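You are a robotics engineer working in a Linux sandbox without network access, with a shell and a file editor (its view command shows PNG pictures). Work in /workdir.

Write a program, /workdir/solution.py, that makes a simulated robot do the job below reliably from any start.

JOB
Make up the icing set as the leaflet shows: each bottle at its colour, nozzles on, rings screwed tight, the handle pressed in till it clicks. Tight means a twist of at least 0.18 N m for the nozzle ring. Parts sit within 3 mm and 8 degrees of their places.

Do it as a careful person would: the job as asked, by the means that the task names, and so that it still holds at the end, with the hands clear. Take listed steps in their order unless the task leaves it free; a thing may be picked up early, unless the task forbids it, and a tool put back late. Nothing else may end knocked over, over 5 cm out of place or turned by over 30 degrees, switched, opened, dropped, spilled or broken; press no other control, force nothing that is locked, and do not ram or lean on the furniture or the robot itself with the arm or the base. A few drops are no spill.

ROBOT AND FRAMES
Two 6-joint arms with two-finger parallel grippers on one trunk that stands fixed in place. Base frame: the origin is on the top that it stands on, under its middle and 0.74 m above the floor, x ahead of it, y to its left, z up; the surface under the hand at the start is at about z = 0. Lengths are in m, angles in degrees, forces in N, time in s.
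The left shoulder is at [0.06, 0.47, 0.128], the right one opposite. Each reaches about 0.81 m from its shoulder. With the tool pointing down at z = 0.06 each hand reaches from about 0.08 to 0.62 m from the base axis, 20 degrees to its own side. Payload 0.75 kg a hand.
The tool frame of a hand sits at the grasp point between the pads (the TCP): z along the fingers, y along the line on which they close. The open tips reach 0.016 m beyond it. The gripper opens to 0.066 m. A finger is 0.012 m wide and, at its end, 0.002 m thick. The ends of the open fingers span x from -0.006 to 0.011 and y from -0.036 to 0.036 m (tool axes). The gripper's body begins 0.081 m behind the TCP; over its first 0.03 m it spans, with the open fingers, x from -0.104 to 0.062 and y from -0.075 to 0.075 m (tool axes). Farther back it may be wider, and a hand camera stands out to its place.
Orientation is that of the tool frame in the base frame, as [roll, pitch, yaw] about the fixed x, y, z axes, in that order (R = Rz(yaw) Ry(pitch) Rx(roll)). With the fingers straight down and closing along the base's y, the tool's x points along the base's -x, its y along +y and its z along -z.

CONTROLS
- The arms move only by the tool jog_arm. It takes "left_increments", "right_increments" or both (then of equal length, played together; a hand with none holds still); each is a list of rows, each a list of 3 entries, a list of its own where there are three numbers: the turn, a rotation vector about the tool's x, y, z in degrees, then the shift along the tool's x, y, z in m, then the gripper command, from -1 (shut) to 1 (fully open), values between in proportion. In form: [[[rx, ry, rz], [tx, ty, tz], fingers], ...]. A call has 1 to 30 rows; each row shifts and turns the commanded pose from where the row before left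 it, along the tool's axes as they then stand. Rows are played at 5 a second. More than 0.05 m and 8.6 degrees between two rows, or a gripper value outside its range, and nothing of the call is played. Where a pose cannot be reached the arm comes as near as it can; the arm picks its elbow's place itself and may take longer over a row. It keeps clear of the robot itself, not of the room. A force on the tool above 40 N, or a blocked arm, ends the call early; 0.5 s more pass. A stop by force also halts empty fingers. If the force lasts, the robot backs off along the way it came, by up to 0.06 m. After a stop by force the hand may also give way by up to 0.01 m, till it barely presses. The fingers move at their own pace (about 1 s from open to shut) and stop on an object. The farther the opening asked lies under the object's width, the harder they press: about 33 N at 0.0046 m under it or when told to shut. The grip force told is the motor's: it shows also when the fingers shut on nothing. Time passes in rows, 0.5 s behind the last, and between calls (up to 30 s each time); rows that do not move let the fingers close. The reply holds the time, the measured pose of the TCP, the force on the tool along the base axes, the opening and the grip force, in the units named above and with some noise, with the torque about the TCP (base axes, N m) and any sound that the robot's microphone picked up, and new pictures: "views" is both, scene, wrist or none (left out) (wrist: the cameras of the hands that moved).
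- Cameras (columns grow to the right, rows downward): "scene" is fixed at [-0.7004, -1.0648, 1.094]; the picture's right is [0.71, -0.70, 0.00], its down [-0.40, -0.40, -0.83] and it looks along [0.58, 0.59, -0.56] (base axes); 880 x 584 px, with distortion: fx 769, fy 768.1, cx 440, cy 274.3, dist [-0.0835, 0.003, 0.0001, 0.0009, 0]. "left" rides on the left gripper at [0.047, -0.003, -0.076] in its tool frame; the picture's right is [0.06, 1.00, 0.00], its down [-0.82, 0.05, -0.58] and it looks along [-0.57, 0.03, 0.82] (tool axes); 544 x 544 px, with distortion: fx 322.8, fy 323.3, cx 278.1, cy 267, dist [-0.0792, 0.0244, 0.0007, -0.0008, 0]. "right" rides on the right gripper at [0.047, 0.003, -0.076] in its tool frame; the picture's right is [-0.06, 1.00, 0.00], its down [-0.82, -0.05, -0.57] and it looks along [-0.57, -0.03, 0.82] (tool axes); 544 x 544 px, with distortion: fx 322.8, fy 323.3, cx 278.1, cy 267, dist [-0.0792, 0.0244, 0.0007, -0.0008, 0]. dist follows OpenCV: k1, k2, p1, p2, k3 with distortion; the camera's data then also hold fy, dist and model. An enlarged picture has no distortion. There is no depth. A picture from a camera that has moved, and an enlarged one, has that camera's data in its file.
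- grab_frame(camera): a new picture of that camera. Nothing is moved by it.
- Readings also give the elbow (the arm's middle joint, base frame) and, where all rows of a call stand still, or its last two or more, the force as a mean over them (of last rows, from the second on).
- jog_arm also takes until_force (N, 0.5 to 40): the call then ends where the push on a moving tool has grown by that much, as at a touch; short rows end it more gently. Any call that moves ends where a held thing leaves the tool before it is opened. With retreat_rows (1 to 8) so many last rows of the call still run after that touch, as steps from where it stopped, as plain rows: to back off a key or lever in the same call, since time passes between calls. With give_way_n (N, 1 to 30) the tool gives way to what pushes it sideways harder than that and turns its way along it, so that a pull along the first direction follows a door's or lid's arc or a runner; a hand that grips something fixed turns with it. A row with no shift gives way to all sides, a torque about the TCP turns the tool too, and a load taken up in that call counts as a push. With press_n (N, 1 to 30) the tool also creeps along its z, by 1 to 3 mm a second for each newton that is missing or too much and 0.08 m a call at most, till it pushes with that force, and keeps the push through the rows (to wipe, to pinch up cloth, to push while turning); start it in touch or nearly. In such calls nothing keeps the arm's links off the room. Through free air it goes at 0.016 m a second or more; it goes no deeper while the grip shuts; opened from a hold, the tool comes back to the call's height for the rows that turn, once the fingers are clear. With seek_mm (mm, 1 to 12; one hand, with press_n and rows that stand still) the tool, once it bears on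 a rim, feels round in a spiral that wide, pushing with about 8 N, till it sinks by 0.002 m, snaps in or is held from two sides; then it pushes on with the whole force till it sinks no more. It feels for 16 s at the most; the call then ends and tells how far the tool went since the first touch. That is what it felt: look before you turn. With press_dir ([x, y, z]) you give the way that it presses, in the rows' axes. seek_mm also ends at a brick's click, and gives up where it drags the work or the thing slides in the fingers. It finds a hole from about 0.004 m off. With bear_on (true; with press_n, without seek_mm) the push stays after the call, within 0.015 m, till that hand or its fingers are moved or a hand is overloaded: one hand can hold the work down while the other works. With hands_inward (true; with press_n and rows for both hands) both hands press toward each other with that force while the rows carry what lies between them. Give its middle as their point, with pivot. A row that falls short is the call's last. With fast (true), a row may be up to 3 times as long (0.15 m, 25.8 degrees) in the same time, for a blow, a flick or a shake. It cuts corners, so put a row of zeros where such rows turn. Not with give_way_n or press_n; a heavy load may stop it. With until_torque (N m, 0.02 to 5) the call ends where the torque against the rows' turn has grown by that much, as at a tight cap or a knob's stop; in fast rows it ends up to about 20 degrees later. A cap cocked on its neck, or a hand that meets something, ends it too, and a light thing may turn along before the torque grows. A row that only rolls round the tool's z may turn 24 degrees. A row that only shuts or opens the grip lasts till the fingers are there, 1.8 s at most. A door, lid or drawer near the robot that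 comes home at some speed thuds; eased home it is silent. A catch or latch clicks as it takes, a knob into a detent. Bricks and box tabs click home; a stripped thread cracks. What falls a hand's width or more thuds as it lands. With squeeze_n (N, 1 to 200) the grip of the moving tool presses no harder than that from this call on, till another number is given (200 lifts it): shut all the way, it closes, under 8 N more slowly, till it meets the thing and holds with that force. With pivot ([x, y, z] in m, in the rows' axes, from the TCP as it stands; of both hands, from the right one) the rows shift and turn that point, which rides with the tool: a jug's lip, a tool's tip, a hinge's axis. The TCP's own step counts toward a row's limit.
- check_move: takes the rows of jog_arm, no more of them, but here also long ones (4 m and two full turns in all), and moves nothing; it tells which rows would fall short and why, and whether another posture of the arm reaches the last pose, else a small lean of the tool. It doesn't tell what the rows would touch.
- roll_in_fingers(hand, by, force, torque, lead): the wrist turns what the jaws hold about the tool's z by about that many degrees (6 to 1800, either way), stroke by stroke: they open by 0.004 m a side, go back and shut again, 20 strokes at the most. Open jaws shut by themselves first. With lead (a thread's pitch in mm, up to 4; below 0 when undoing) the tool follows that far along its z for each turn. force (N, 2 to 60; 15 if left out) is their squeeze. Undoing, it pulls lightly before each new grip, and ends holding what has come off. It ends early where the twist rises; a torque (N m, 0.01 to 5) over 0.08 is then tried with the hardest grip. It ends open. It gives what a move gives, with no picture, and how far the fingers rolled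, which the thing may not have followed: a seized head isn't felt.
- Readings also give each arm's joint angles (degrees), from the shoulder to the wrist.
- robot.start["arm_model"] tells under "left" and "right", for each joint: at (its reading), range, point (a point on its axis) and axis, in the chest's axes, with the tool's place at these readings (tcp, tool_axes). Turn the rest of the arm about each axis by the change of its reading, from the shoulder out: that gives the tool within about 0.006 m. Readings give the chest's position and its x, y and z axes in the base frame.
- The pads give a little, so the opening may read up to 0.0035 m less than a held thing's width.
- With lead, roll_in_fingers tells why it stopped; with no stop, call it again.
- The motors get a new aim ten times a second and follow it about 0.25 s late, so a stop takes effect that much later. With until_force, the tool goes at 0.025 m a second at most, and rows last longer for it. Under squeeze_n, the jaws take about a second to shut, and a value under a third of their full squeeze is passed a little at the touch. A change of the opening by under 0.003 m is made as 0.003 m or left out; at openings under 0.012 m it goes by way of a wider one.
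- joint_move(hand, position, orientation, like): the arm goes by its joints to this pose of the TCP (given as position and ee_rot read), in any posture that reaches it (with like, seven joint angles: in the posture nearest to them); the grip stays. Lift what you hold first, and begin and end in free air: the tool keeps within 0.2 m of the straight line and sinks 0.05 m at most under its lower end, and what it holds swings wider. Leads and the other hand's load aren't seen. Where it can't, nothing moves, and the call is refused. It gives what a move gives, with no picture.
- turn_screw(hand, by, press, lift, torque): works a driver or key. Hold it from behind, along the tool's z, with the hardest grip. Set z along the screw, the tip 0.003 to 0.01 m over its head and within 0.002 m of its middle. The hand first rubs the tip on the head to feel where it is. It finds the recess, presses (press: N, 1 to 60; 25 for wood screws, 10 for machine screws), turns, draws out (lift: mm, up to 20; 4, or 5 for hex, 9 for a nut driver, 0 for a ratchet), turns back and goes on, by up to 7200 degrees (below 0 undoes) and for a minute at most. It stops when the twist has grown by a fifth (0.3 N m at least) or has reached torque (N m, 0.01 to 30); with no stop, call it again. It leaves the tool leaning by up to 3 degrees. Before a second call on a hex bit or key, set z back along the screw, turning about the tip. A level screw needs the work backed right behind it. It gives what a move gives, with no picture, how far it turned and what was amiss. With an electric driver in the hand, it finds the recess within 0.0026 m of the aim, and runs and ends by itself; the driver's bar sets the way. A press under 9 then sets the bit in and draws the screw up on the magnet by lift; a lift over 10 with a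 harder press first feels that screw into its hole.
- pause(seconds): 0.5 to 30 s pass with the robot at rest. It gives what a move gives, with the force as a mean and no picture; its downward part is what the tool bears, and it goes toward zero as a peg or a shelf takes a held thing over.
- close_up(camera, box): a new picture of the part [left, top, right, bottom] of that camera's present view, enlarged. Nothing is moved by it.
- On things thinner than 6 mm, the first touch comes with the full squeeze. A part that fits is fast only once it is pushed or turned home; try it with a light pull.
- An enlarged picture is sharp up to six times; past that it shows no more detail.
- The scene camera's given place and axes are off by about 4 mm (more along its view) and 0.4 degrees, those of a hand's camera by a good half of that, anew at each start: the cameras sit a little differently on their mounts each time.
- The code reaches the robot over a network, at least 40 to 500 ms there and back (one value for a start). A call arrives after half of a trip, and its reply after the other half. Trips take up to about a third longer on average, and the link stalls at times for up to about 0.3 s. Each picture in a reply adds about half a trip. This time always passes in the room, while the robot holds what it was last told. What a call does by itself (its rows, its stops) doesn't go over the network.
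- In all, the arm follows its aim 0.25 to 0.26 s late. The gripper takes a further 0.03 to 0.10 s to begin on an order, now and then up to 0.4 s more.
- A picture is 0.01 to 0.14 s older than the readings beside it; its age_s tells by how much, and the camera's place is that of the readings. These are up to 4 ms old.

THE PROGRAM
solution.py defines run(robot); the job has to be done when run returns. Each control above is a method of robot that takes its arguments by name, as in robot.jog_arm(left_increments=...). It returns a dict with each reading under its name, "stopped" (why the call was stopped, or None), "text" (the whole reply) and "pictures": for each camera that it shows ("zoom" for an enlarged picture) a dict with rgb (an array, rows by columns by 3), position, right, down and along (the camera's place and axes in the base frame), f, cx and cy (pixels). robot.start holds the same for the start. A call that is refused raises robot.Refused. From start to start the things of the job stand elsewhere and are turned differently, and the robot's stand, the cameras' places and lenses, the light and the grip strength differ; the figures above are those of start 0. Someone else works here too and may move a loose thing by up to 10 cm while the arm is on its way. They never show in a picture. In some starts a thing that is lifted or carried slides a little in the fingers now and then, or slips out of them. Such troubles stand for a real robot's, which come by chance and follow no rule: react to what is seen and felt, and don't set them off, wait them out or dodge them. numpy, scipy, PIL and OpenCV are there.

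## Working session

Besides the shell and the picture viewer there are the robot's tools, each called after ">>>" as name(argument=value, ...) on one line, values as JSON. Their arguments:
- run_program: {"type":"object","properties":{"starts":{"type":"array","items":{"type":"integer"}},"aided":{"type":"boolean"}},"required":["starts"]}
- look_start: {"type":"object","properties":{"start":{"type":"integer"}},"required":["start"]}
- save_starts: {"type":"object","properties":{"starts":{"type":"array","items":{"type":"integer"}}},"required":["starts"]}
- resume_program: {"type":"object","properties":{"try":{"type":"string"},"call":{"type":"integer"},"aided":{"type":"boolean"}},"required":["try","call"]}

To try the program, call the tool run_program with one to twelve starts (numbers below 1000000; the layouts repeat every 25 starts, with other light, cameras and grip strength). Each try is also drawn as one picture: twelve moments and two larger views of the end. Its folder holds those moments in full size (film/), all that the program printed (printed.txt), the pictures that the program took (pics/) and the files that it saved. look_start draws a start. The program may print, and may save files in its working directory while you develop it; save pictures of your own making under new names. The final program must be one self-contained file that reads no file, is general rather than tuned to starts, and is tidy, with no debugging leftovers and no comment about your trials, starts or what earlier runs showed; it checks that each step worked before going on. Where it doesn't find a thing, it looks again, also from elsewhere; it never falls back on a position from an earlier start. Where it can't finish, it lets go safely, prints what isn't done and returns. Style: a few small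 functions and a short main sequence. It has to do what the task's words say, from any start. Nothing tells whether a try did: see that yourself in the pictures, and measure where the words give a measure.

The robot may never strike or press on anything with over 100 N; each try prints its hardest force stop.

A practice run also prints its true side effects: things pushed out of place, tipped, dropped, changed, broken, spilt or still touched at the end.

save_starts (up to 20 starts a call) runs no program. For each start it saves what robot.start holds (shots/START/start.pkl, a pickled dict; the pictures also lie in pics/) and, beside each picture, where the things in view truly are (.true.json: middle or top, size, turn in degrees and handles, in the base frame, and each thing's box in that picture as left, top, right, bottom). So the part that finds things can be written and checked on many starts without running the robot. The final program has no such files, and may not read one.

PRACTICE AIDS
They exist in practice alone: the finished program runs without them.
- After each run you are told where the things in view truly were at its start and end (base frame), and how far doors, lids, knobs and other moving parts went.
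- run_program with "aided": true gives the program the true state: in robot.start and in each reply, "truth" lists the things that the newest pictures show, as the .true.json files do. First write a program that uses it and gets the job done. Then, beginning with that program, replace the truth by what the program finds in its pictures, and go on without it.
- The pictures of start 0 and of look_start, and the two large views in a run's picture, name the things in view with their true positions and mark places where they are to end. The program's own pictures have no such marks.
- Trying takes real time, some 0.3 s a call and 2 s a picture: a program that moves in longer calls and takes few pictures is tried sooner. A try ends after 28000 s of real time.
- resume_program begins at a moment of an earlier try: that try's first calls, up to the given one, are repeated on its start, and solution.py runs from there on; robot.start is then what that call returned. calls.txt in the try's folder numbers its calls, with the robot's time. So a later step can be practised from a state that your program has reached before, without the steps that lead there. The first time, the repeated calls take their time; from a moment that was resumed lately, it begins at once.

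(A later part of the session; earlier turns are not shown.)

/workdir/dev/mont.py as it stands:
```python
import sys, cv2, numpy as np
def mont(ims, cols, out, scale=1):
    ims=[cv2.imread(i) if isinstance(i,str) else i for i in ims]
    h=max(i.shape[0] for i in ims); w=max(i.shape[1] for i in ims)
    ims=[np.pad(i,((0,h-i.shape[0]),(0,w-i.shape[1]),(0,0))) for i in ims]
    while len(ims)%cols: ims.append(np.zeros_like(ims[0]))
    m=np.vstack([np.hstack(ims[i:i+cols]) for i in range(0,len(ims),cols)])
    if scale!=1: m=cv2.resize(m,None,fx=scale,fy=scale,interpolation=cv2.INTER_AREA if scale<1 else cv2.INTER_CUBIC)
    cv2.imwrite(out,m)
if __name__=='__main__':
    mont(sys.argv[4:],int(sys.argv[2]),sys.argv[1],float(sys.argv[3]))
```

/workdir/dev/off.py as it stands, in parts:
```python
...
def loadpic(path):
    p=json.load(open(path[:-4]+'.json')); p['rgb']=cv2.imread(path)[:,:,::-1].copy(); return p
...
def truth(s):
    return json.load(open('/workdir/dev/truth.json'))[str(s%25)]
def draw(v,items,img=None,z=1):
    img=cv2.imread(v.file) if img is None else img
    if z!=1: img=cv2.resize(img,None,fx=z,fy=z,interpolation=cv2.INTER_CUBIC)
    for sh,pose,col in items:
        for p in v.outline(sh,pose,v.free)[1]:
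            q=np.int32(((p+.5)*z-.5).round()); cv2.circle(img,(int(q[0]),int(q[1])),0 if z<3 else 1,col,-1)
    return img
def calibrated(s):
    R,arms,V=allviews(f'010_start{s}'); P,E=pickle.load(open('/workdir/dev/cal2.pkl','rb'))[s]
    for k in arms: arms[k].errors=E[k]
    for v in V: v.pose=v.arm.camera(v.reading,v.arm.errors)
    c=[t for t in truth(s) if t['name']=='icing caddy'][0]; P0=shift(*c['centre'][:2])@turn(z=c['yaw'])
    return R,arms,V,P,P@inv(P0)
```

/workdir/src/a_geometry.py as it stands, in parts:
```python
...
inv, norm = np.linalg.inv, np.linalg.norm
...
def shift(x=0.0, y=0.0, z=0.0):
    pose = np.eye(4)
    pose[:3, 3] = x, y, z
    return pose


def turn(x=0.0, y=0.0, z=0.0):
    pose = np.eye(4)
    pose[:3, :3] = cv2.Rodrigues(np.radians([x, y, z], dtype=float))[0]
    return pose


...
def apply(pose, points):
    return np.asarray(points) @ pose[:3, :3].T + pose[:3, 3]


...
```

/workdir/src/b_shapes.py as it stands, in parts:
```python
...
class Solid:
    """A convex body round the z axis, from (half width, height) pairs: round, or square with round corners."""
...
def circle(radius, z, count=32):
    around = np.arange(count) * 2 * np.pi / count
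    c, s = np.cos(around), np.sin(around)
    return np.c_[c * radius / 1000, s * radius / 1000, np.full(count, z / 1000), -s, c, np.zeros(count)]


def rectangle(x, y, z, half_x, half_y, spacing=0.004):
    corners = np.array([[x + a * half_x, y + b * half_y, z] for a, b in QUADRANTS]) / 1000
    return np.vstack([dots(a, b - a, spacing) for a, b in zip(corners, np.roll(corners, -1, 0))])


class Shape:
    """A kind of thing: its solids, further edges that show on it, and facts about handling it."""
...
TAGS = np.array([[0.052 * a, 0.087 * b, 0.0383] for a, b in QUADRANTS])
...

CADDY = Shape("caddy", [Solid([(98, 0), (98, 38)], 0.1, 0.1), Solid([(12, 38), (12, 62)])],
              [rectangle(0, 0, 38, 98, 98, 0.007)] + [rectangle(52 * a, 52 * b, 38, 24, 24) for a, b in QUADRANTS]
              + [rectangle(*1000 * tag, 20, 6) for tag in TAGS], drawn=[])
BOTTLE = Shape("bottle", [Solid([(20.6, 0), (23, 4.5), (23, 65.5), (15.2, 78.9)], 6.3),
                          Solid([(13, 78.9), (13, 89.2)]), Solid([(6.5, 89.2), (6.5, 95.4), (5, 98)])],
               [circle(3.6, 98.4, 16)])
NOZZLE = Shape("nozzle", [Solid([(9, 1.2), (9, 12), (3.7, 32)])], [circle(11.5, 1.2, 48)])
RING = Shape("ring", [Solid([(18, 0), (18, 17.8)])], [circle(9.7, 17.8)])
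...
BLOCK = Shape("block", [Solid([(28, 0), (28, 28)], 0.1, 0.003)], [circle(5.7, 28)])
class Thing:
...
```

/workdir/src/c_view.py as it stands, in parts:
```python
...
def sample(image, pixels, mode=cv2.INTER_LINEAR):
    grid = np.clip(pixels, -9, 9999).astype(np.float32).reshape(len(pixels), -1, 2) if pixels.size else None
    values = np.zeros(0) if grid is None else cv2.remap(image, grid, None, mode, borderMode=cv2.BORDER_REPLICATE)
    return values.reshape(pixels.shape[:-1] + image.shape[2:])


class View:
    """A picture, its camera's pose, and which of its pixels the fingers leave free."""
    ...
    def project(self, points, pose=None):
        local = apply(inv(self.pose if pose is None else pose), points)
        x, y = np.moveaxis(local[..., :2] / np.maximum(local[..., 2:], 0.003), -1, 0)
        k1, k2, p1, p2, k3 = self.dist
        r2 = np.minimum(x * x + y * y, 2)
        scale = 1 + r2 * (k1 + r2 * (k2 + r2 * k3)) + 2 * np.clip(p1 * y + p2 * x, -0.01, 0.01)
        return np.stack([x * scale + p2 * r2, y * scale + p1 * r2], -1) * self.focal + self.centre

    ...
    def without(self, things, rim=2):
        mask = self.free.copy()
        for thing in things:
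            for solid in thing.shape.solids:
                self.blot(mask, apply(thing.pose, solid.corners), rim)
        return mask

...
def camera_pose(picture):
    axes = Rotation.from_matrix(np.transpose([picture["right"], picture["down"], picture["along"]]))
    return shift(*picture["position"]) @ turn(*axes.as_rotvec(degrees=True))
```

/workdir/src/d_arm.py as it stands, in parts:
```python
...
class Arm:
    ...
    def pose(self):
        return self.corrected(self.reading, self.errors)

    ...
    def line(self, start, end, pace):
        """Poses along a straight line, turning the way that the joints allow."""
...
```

View /tmp/m.png

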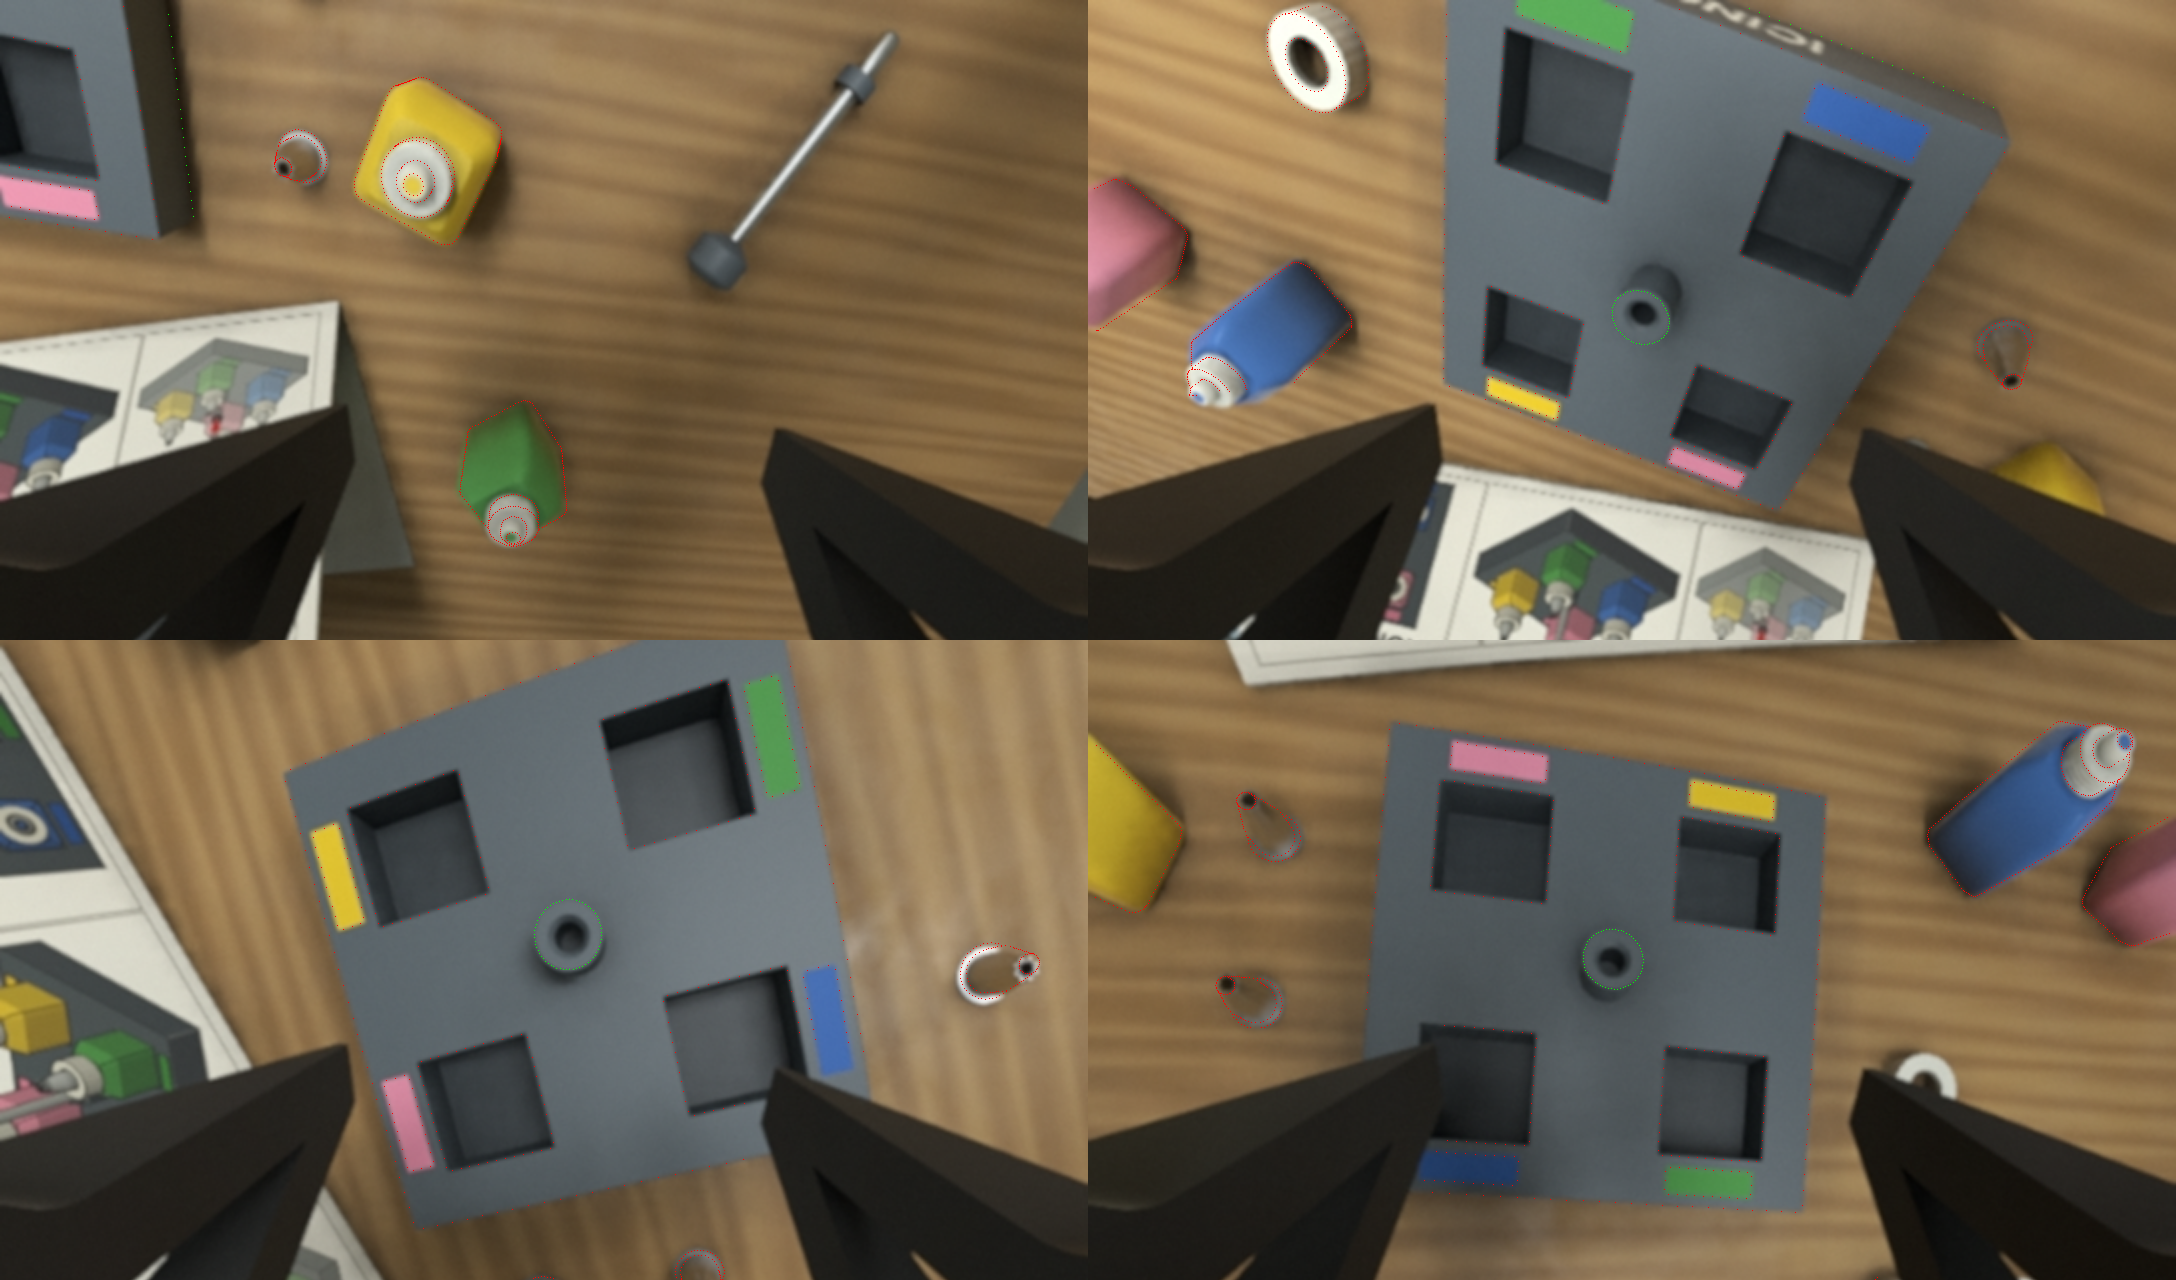

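```bash
cd /workdir && sed -i 's/0.0383\]/0.0403]/; s/(98, 38)/(98, 40)/; s/(12, 38)/(12, 40)/; s/rectangle(0, 0, 38,/rectangle(0, 0, 40,/; s/52 \* b, 38, 24/52 * b, 40, 24/' src/b_shapes.py && python3 /tmp/cal4.py | grep -v '^   \[' && cat > /tmp/c6.py <<'EOF'
exec(open('/workdir/dev/off.py').read())
D={}
def add(k,v,pts,mask=None):
    px=v.project(pts); ok=sample(v.free if mask is None else mask,px)>0
    if ok.any(): D.setdefault(k,[]).append(sample(v.tone,px[ok]))
rng=np.random.default_rng(0)
for s in (0,1,3,11,17,21):
    R,arms,V,P,G=calibrated(s)
    SH={'nozzle ring':RING,'icing bottle':BOTTLE,'star':NOZZLE,'block':BLOCK,'icing caddy':CADDY}
    TH=[Thing(sh,G@shift(*t['centre'][:2])@turn(z=t['yaw']),t['name'].split()[0]) for t in truth(s) for n,sh in SH.items() if n in t['name']]
    for v in V:
        for t in TH:
            if norm(t.middle-v.pose[:3,3])>.5: continue
            m=v.without([u for u in TH if u is not t],4)
            if t.shape is CADDY:
                for c,tag in zip(('yellow','pink','blue','green'),TAGS): add(c+' tag',v,apply(P,tag[None]),m)
                add('caddy',v,apply(P,[[0,.05,.04],[.05,0,.04],[0,-.05,.04]]),m)
            if t.shape is BOTTLE: add(t.colour,v,apply(t.pose,np.c_[rng.uniform(-.017,.017,(8,2)),rng.uniform(.005,.06,8)]),m*v.without([Thing(Shape('',BOTTLE.solids[1:]),t.pose)],4))
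            if t.shape is RING: add('ring',v,apply(t.pose,circle(14,18,4)[:,:3]),m); add('wood',v,apply(t.pose,circle(40,0,6)[:,:3]),v.without(TH,4))
            if t.shape is NOZZLE: add('star',v,apply(t.pose,[[0,0,.032]]),m)
img=np.full((900,900,3),255,np.uint8); col={'yellow':(0,200,220),'green':(0,160,0),'blue':(255,0,0),'pink':(200,0,255),'ring':(200,200,0),'caddy':(90,90,90),'wood':(0,70,140),'star':(0,0,0)}
for g in np.arange(-1.5,2.6,.5): cv2.line(img,(int(450+g*300),0),(int(450+g*300),900),(220,)*3); cv2.line(img,(0,int(650-g*300)),(900,int(650-g*300)),(220,)*3)
np.set_printoptions(precision=2)
for k,L in D.items():
    X=np.vstack(L); C=np.c_[X[:,0]-X[:,1],X[:,1]-X[:,2],X.mean(1)]; print(k,len(X),*np.percentile(C,[3,50,97],axis=0).T)
    for c in C: cv2.circle(img,(int(450+c[0]*300),int(650-c[1]*300)),3 if 'tag' in k else 1,col[k.split()[0]],1)
cv2.imwrite('/tmp/m.png',img)
EOF
python3 /tmp/c6.py
```

```text
1 rms 0.15 0.18 [7.5 2.7 0.  0.  0.  0.5]
      maxdiff [0.1 0.1 0.2 0.  0.  0. ]
      maxdiff [0.1 0.3 0.2 0.1 0.  0. ]
17 rms 0.17 0.19 [ 4.2 -3.4  0.   0.   0.  -0.8]
      maxdiff [0.  0.1 0.1 0.  0.  0. ]
      maxdiff [0.3 0.5 0.4 0.1 0.  0. ]
11 rms 0.16 0.20 [ 0.8 -0.6  0.   0.   0.  -0.3]
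      maxdiff [0.  0.1 0.2 0.  0.  0. ]
      maxdiff [0.1 0.2 0.3 0.1 0.1 0. ]
3 rms 0.11 0.16 [-2.4 -0.9  0.   0.   0.   0.4]
      maxdiff [0. 0. 0. 0. 0. 0.]
      maxdiff [0.2 0.4 1.  0.2 0.1 0. ]
0 rms 0.12 0.18 [-1.2  1.5  0.   0.   0.   0.2]
      maxdiff [0.3 0.1 0.4 0.1 0.1 0. ]
      maxdiff [0.3 0.  0.6 0.1 0.1 0. ]
21 rms 0.13 0.19 [-0.   2.5  0.   0.   0.   0.5]
      maxdiff [0.1 0.1 0.2 0.  0.  0. ]
      maxdiff [0.9 0.1 0.8 0.2 0.2 0. ]
yellow tag 88 [0.08 0.14 0.25] [1.   1.31 1.52] [4.49 4.82 5.08]
caddy 275 [-0.12 -0.07  0.04] [-0.05 -0.02  0.1 ] [4.36 4.65 4.89]
yellow 356 [0.1  0.16 0.3 ] [1.1  1.2  1.37] [4.16 4.68 4.96]
green 259 [-0.58 -0.47 -0.25] [0.61 0.66 0.8 ] [3.98 4.43 4.72]
pink tag 81 [0.39 0.44 0.53] [-0.16 -0.12 -0.01] [4.83 5.1  5.31]
star 171 [0.   0.15 0.27] [0.05 0.27 0.44] [3.38 3.91 4.58]
ring 593 [-0.04 -0.    0.09] [0.01 0.06 0.16] [5.18 5.39 5.56]
wood 818 [0.15 0.21 0.29] [0.28 0.37 0.46] [4.55 4.85 5.07]
blue tag 77 [-0.51 -0.45 -0.34] [-0.5  -0.47 -0.4 ] [4.44 4.73 4.88]
green tag 88 [-0.64 -0.59 -0.49] [0.57 0.66 0.81] [4.27 4.61 4.77]
blue 342 [-0.46 -0.35 -0.08] [-0.42 -0.37 -0.14] [4.07 4.49 4.82]
pink 193 [0.36 0.44 0.57] [-0.11 -0.06  0.14] [4.25 4.83 5.21]
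```

View /tmp/m.png

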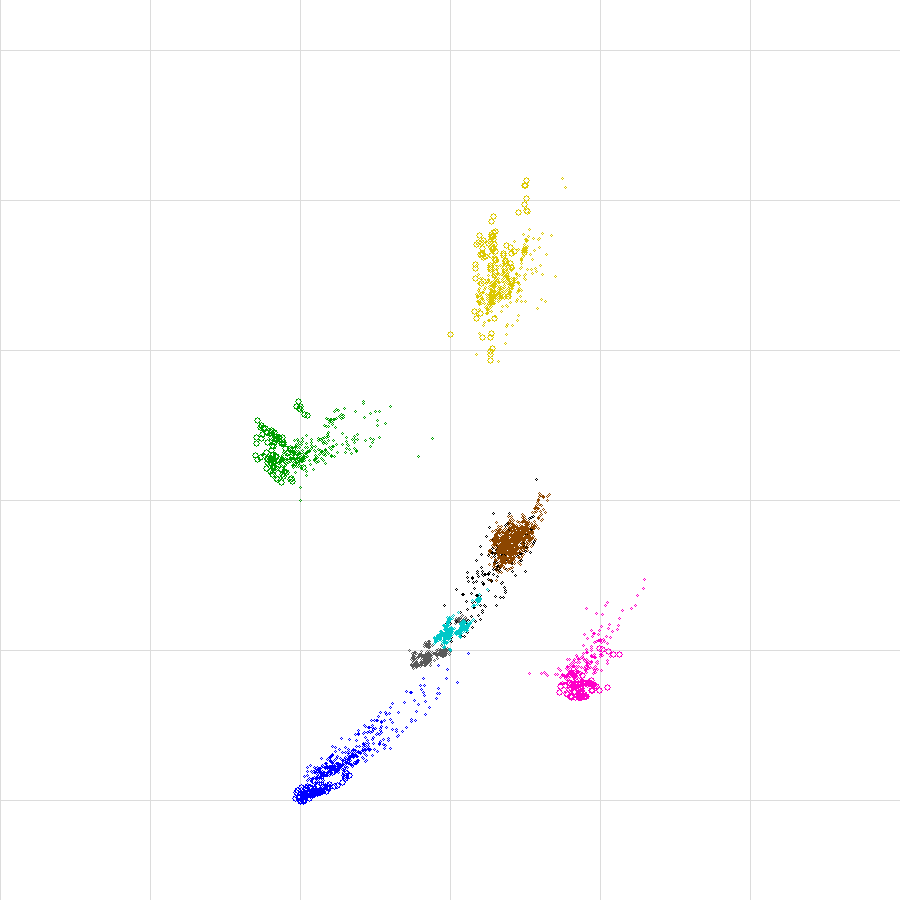

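```bash
cd /workdir && cat > /tmp/c7.py <<'EOF'
exec(open('/workdir/dev/off.py').read())
np.set_printoptions(precision=2)
for s in range(25):
    row=[]
    for k in ('left','right'):
        p=loadpic(f'shots/{s}/pics/000_{k}.png'); v=View(p,camera_pose(p))
        X=v.tone[:190].reshape(-1,3); C=np.c_[X[:,0]-X[:,1],X[:,1]-X[:,2],X.mean(1)]
        w=(C[:,0]>.08)&(C[:,1]>.2)&(C[:,1]<.8); g=(abs(C[:,0]+.05)<.15)&(abs(C[:,1])<.15)&(C[:,2]>4.2)
        row+= [np.median(C[w],0), np.median(C[g],0) if g.sum()>5000 else '-']
    print(s,*row)
EOF
python3 /tmp/c7.py
```

```text
0 [0.28 0.4  4.79] [-0.02 -0.01  4.67] [0.25 0.39 4.69] [-0.03 -0.01  4.64]
1 [0.22 0.37 4.64] [-0.09 -0.04  4.75] [0.22 0.36 4.7 ] [-0.08 -0.04  4.67]
2 [0.24 0.35 4.73] [-0.05 -0.05  4.71] [0.21 0.34 4.75] [-0.08 -0.06  4.59]
3 [0.25 0.4  4.7 ] [-0.03 -0.01  4.69] [0.21 0.38 4.87] [-0.06 -0.01  4.8 ]
4 [0.26 0.45 4.62] [-0.02  0.04  4.67] [0.2  0.4  4.81] [-0.06  0.02  4.66]
5 [0.25 0.44 4.41] [-0.05  0.03  4.47] [0.26 0.43 4.72] [-0.02  0.04  4.66]
6 [0.17 0.35 4.6 ] [-0.12 -0.05  4.54] [0.17 0.34 4.78] [-0.12 -0.05  4.69]
7 [0.19 0.41 4.6 ] [-0.11 -0.01  4.6 ] [0.24 0.42 4.69] [-0.05  0.03  4.58]
8 [0.24 0.43 4.83] [-0.04  0.02  4.74] [0.25 0.42 4.89] [-0.03  0.03  4.78]
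9 [0.23 0.43 4.76] [-0.06  0.01  4.85] [0.17 0.37 4.95] [-0.1  -0.02  4.91]
10 [0.25 0.39 4.8 ] [-0.03  0.    4.85] [0.22 0.34 4.93] [-0.05 -0.03  4.89]
11 [0.17 0.39 4.7 ] [-0.11 -0.02  4.64] [0.19 0.37 4.7 ] [-0.09 -0.02  4.58]
12 [0.3  0.45 4.75] [0.01 0.03 4.81] [0.31 0.47 4.74] [0.04 0.07 4.65]
13 [0.21 0.42 4.92] [-0.06  0.03  4.82] [0.23 0.42 4.86] [-0.05  0.02  4.72]
14 [0.21 0.37 4.81] [-0.08 -0.03  4.81] [0.21 0.37 4.73] [-0.08 -0.02  4.71]
15 [0.22 0.35 4.75] [-0.07 -0.05  4.71] [0.23 0.34 4.79] [-0.06 -0.04  4.74]
16 [0.31 0.47 4.56] [0.02 0.05 4.6 ] [0.28 0.43 4.82] [0.   0.03 4.7 ]
17 [0.17 0.36 4.72] [-0.09 -0.04  4.76] [0.21 0.36 4.69] [-0.08 -0.04  4.61]
18 [0.25 0.46 4.81] [-0.04  0.04  4.79] [0.27 0.47 4.88] [-0.02  0.05  4.67]
19 [0.21 0.4  4.78] [-0.07  0.    4.76] [0.2  0.4  4.71] [-0.09 -0.01  4.59]
20 [0.22 0.36 4.6 ] [-0.07 -0.04  4.64] [0.25 0.35 4.77] [-0.02 -0.03  4.66]
21 [0.32 0.51 4.65] [0.03 0.1  4.64] [0.21 0.41 4.82] [-0.07  0.02  4.74]
22 [0.15 0.36 4.79] [-0.13 -0.04  4.76] [0.17 0.35 4.83] [-0.11 -0.05  4.7 ]
23 [0.26 0.42 4.82] [-0.02  0.03  4.83] [0.25 0.43 4.71] -
24 [0.26 0.45 4.67] [-0.03  0.04  4.7 ] [0.2  0.39 4.69] [-0.09 -0.    4.72]
```

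```bash
cd /workdir && cat > /tmp/c8.py <<'EOF'
exec(open('/workdir/dev/off.py').read())
ims=[]
for s,ii in ((1,(12,13)),(11,(0,12))):
    R,arms,V,P,G=calibrated(s)
    t=[t for t in truth(s) if 'leaflet' in t['name']][0]; print(t)
    F=G@shift(*t['centre'][:2])@turn(z=t['yaw'])@shift(0,-.0965,0.001)@turn(x=62)@shift(0,.1485)
    SHT=Shape('s',[Solid([(1,-9),(1,-8)])],[rectangle(0,0,0,210,148.5)],drawn=[])
    for i in ii: ims.append(draw(V[i],[(SHT,F,(0,0,255))],z=1.5))
mont(ims,2,'/tmp/m.png')
print({tuple(t['size']) for s in range(25) for t in truth(s) if 'leaflet' in t['name']}); X=np.array([t['centre'][:2]+[t['yaw']] for s in range(25) for t in truth(s) if 'leaflet' in t['name']]); np.set_printoptions(precision=2); print(X.min(0),X.max(0))
EOF
python3 /tmp/c8.py
```

```text
{'name': 'icing set leaflet', 'centre': [0.619, -0.138, 0.133], 'size': [0.42, 0.193, 0.265], 'yaw': -80.0, 'tilt': 0, 'foot_top_z': [0.0, 0.265], 'box': [-6, 240, 317, 551]}
{'name': 'icing set leaflet', 'centre': [0.629, -0.025, 0.133], 'size': [0.42, 0.193, 0.265], 'yaw': -91.0, 'tilt': 0, 'foot_top_z': [0.0, 0.265], 'box': [-6, 276, 311, 551]}
{(0.42, 0.193, 0.265)}
[  0.5   -0.14 -98.  ] [  0.65   0.18 -80.  ]
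```

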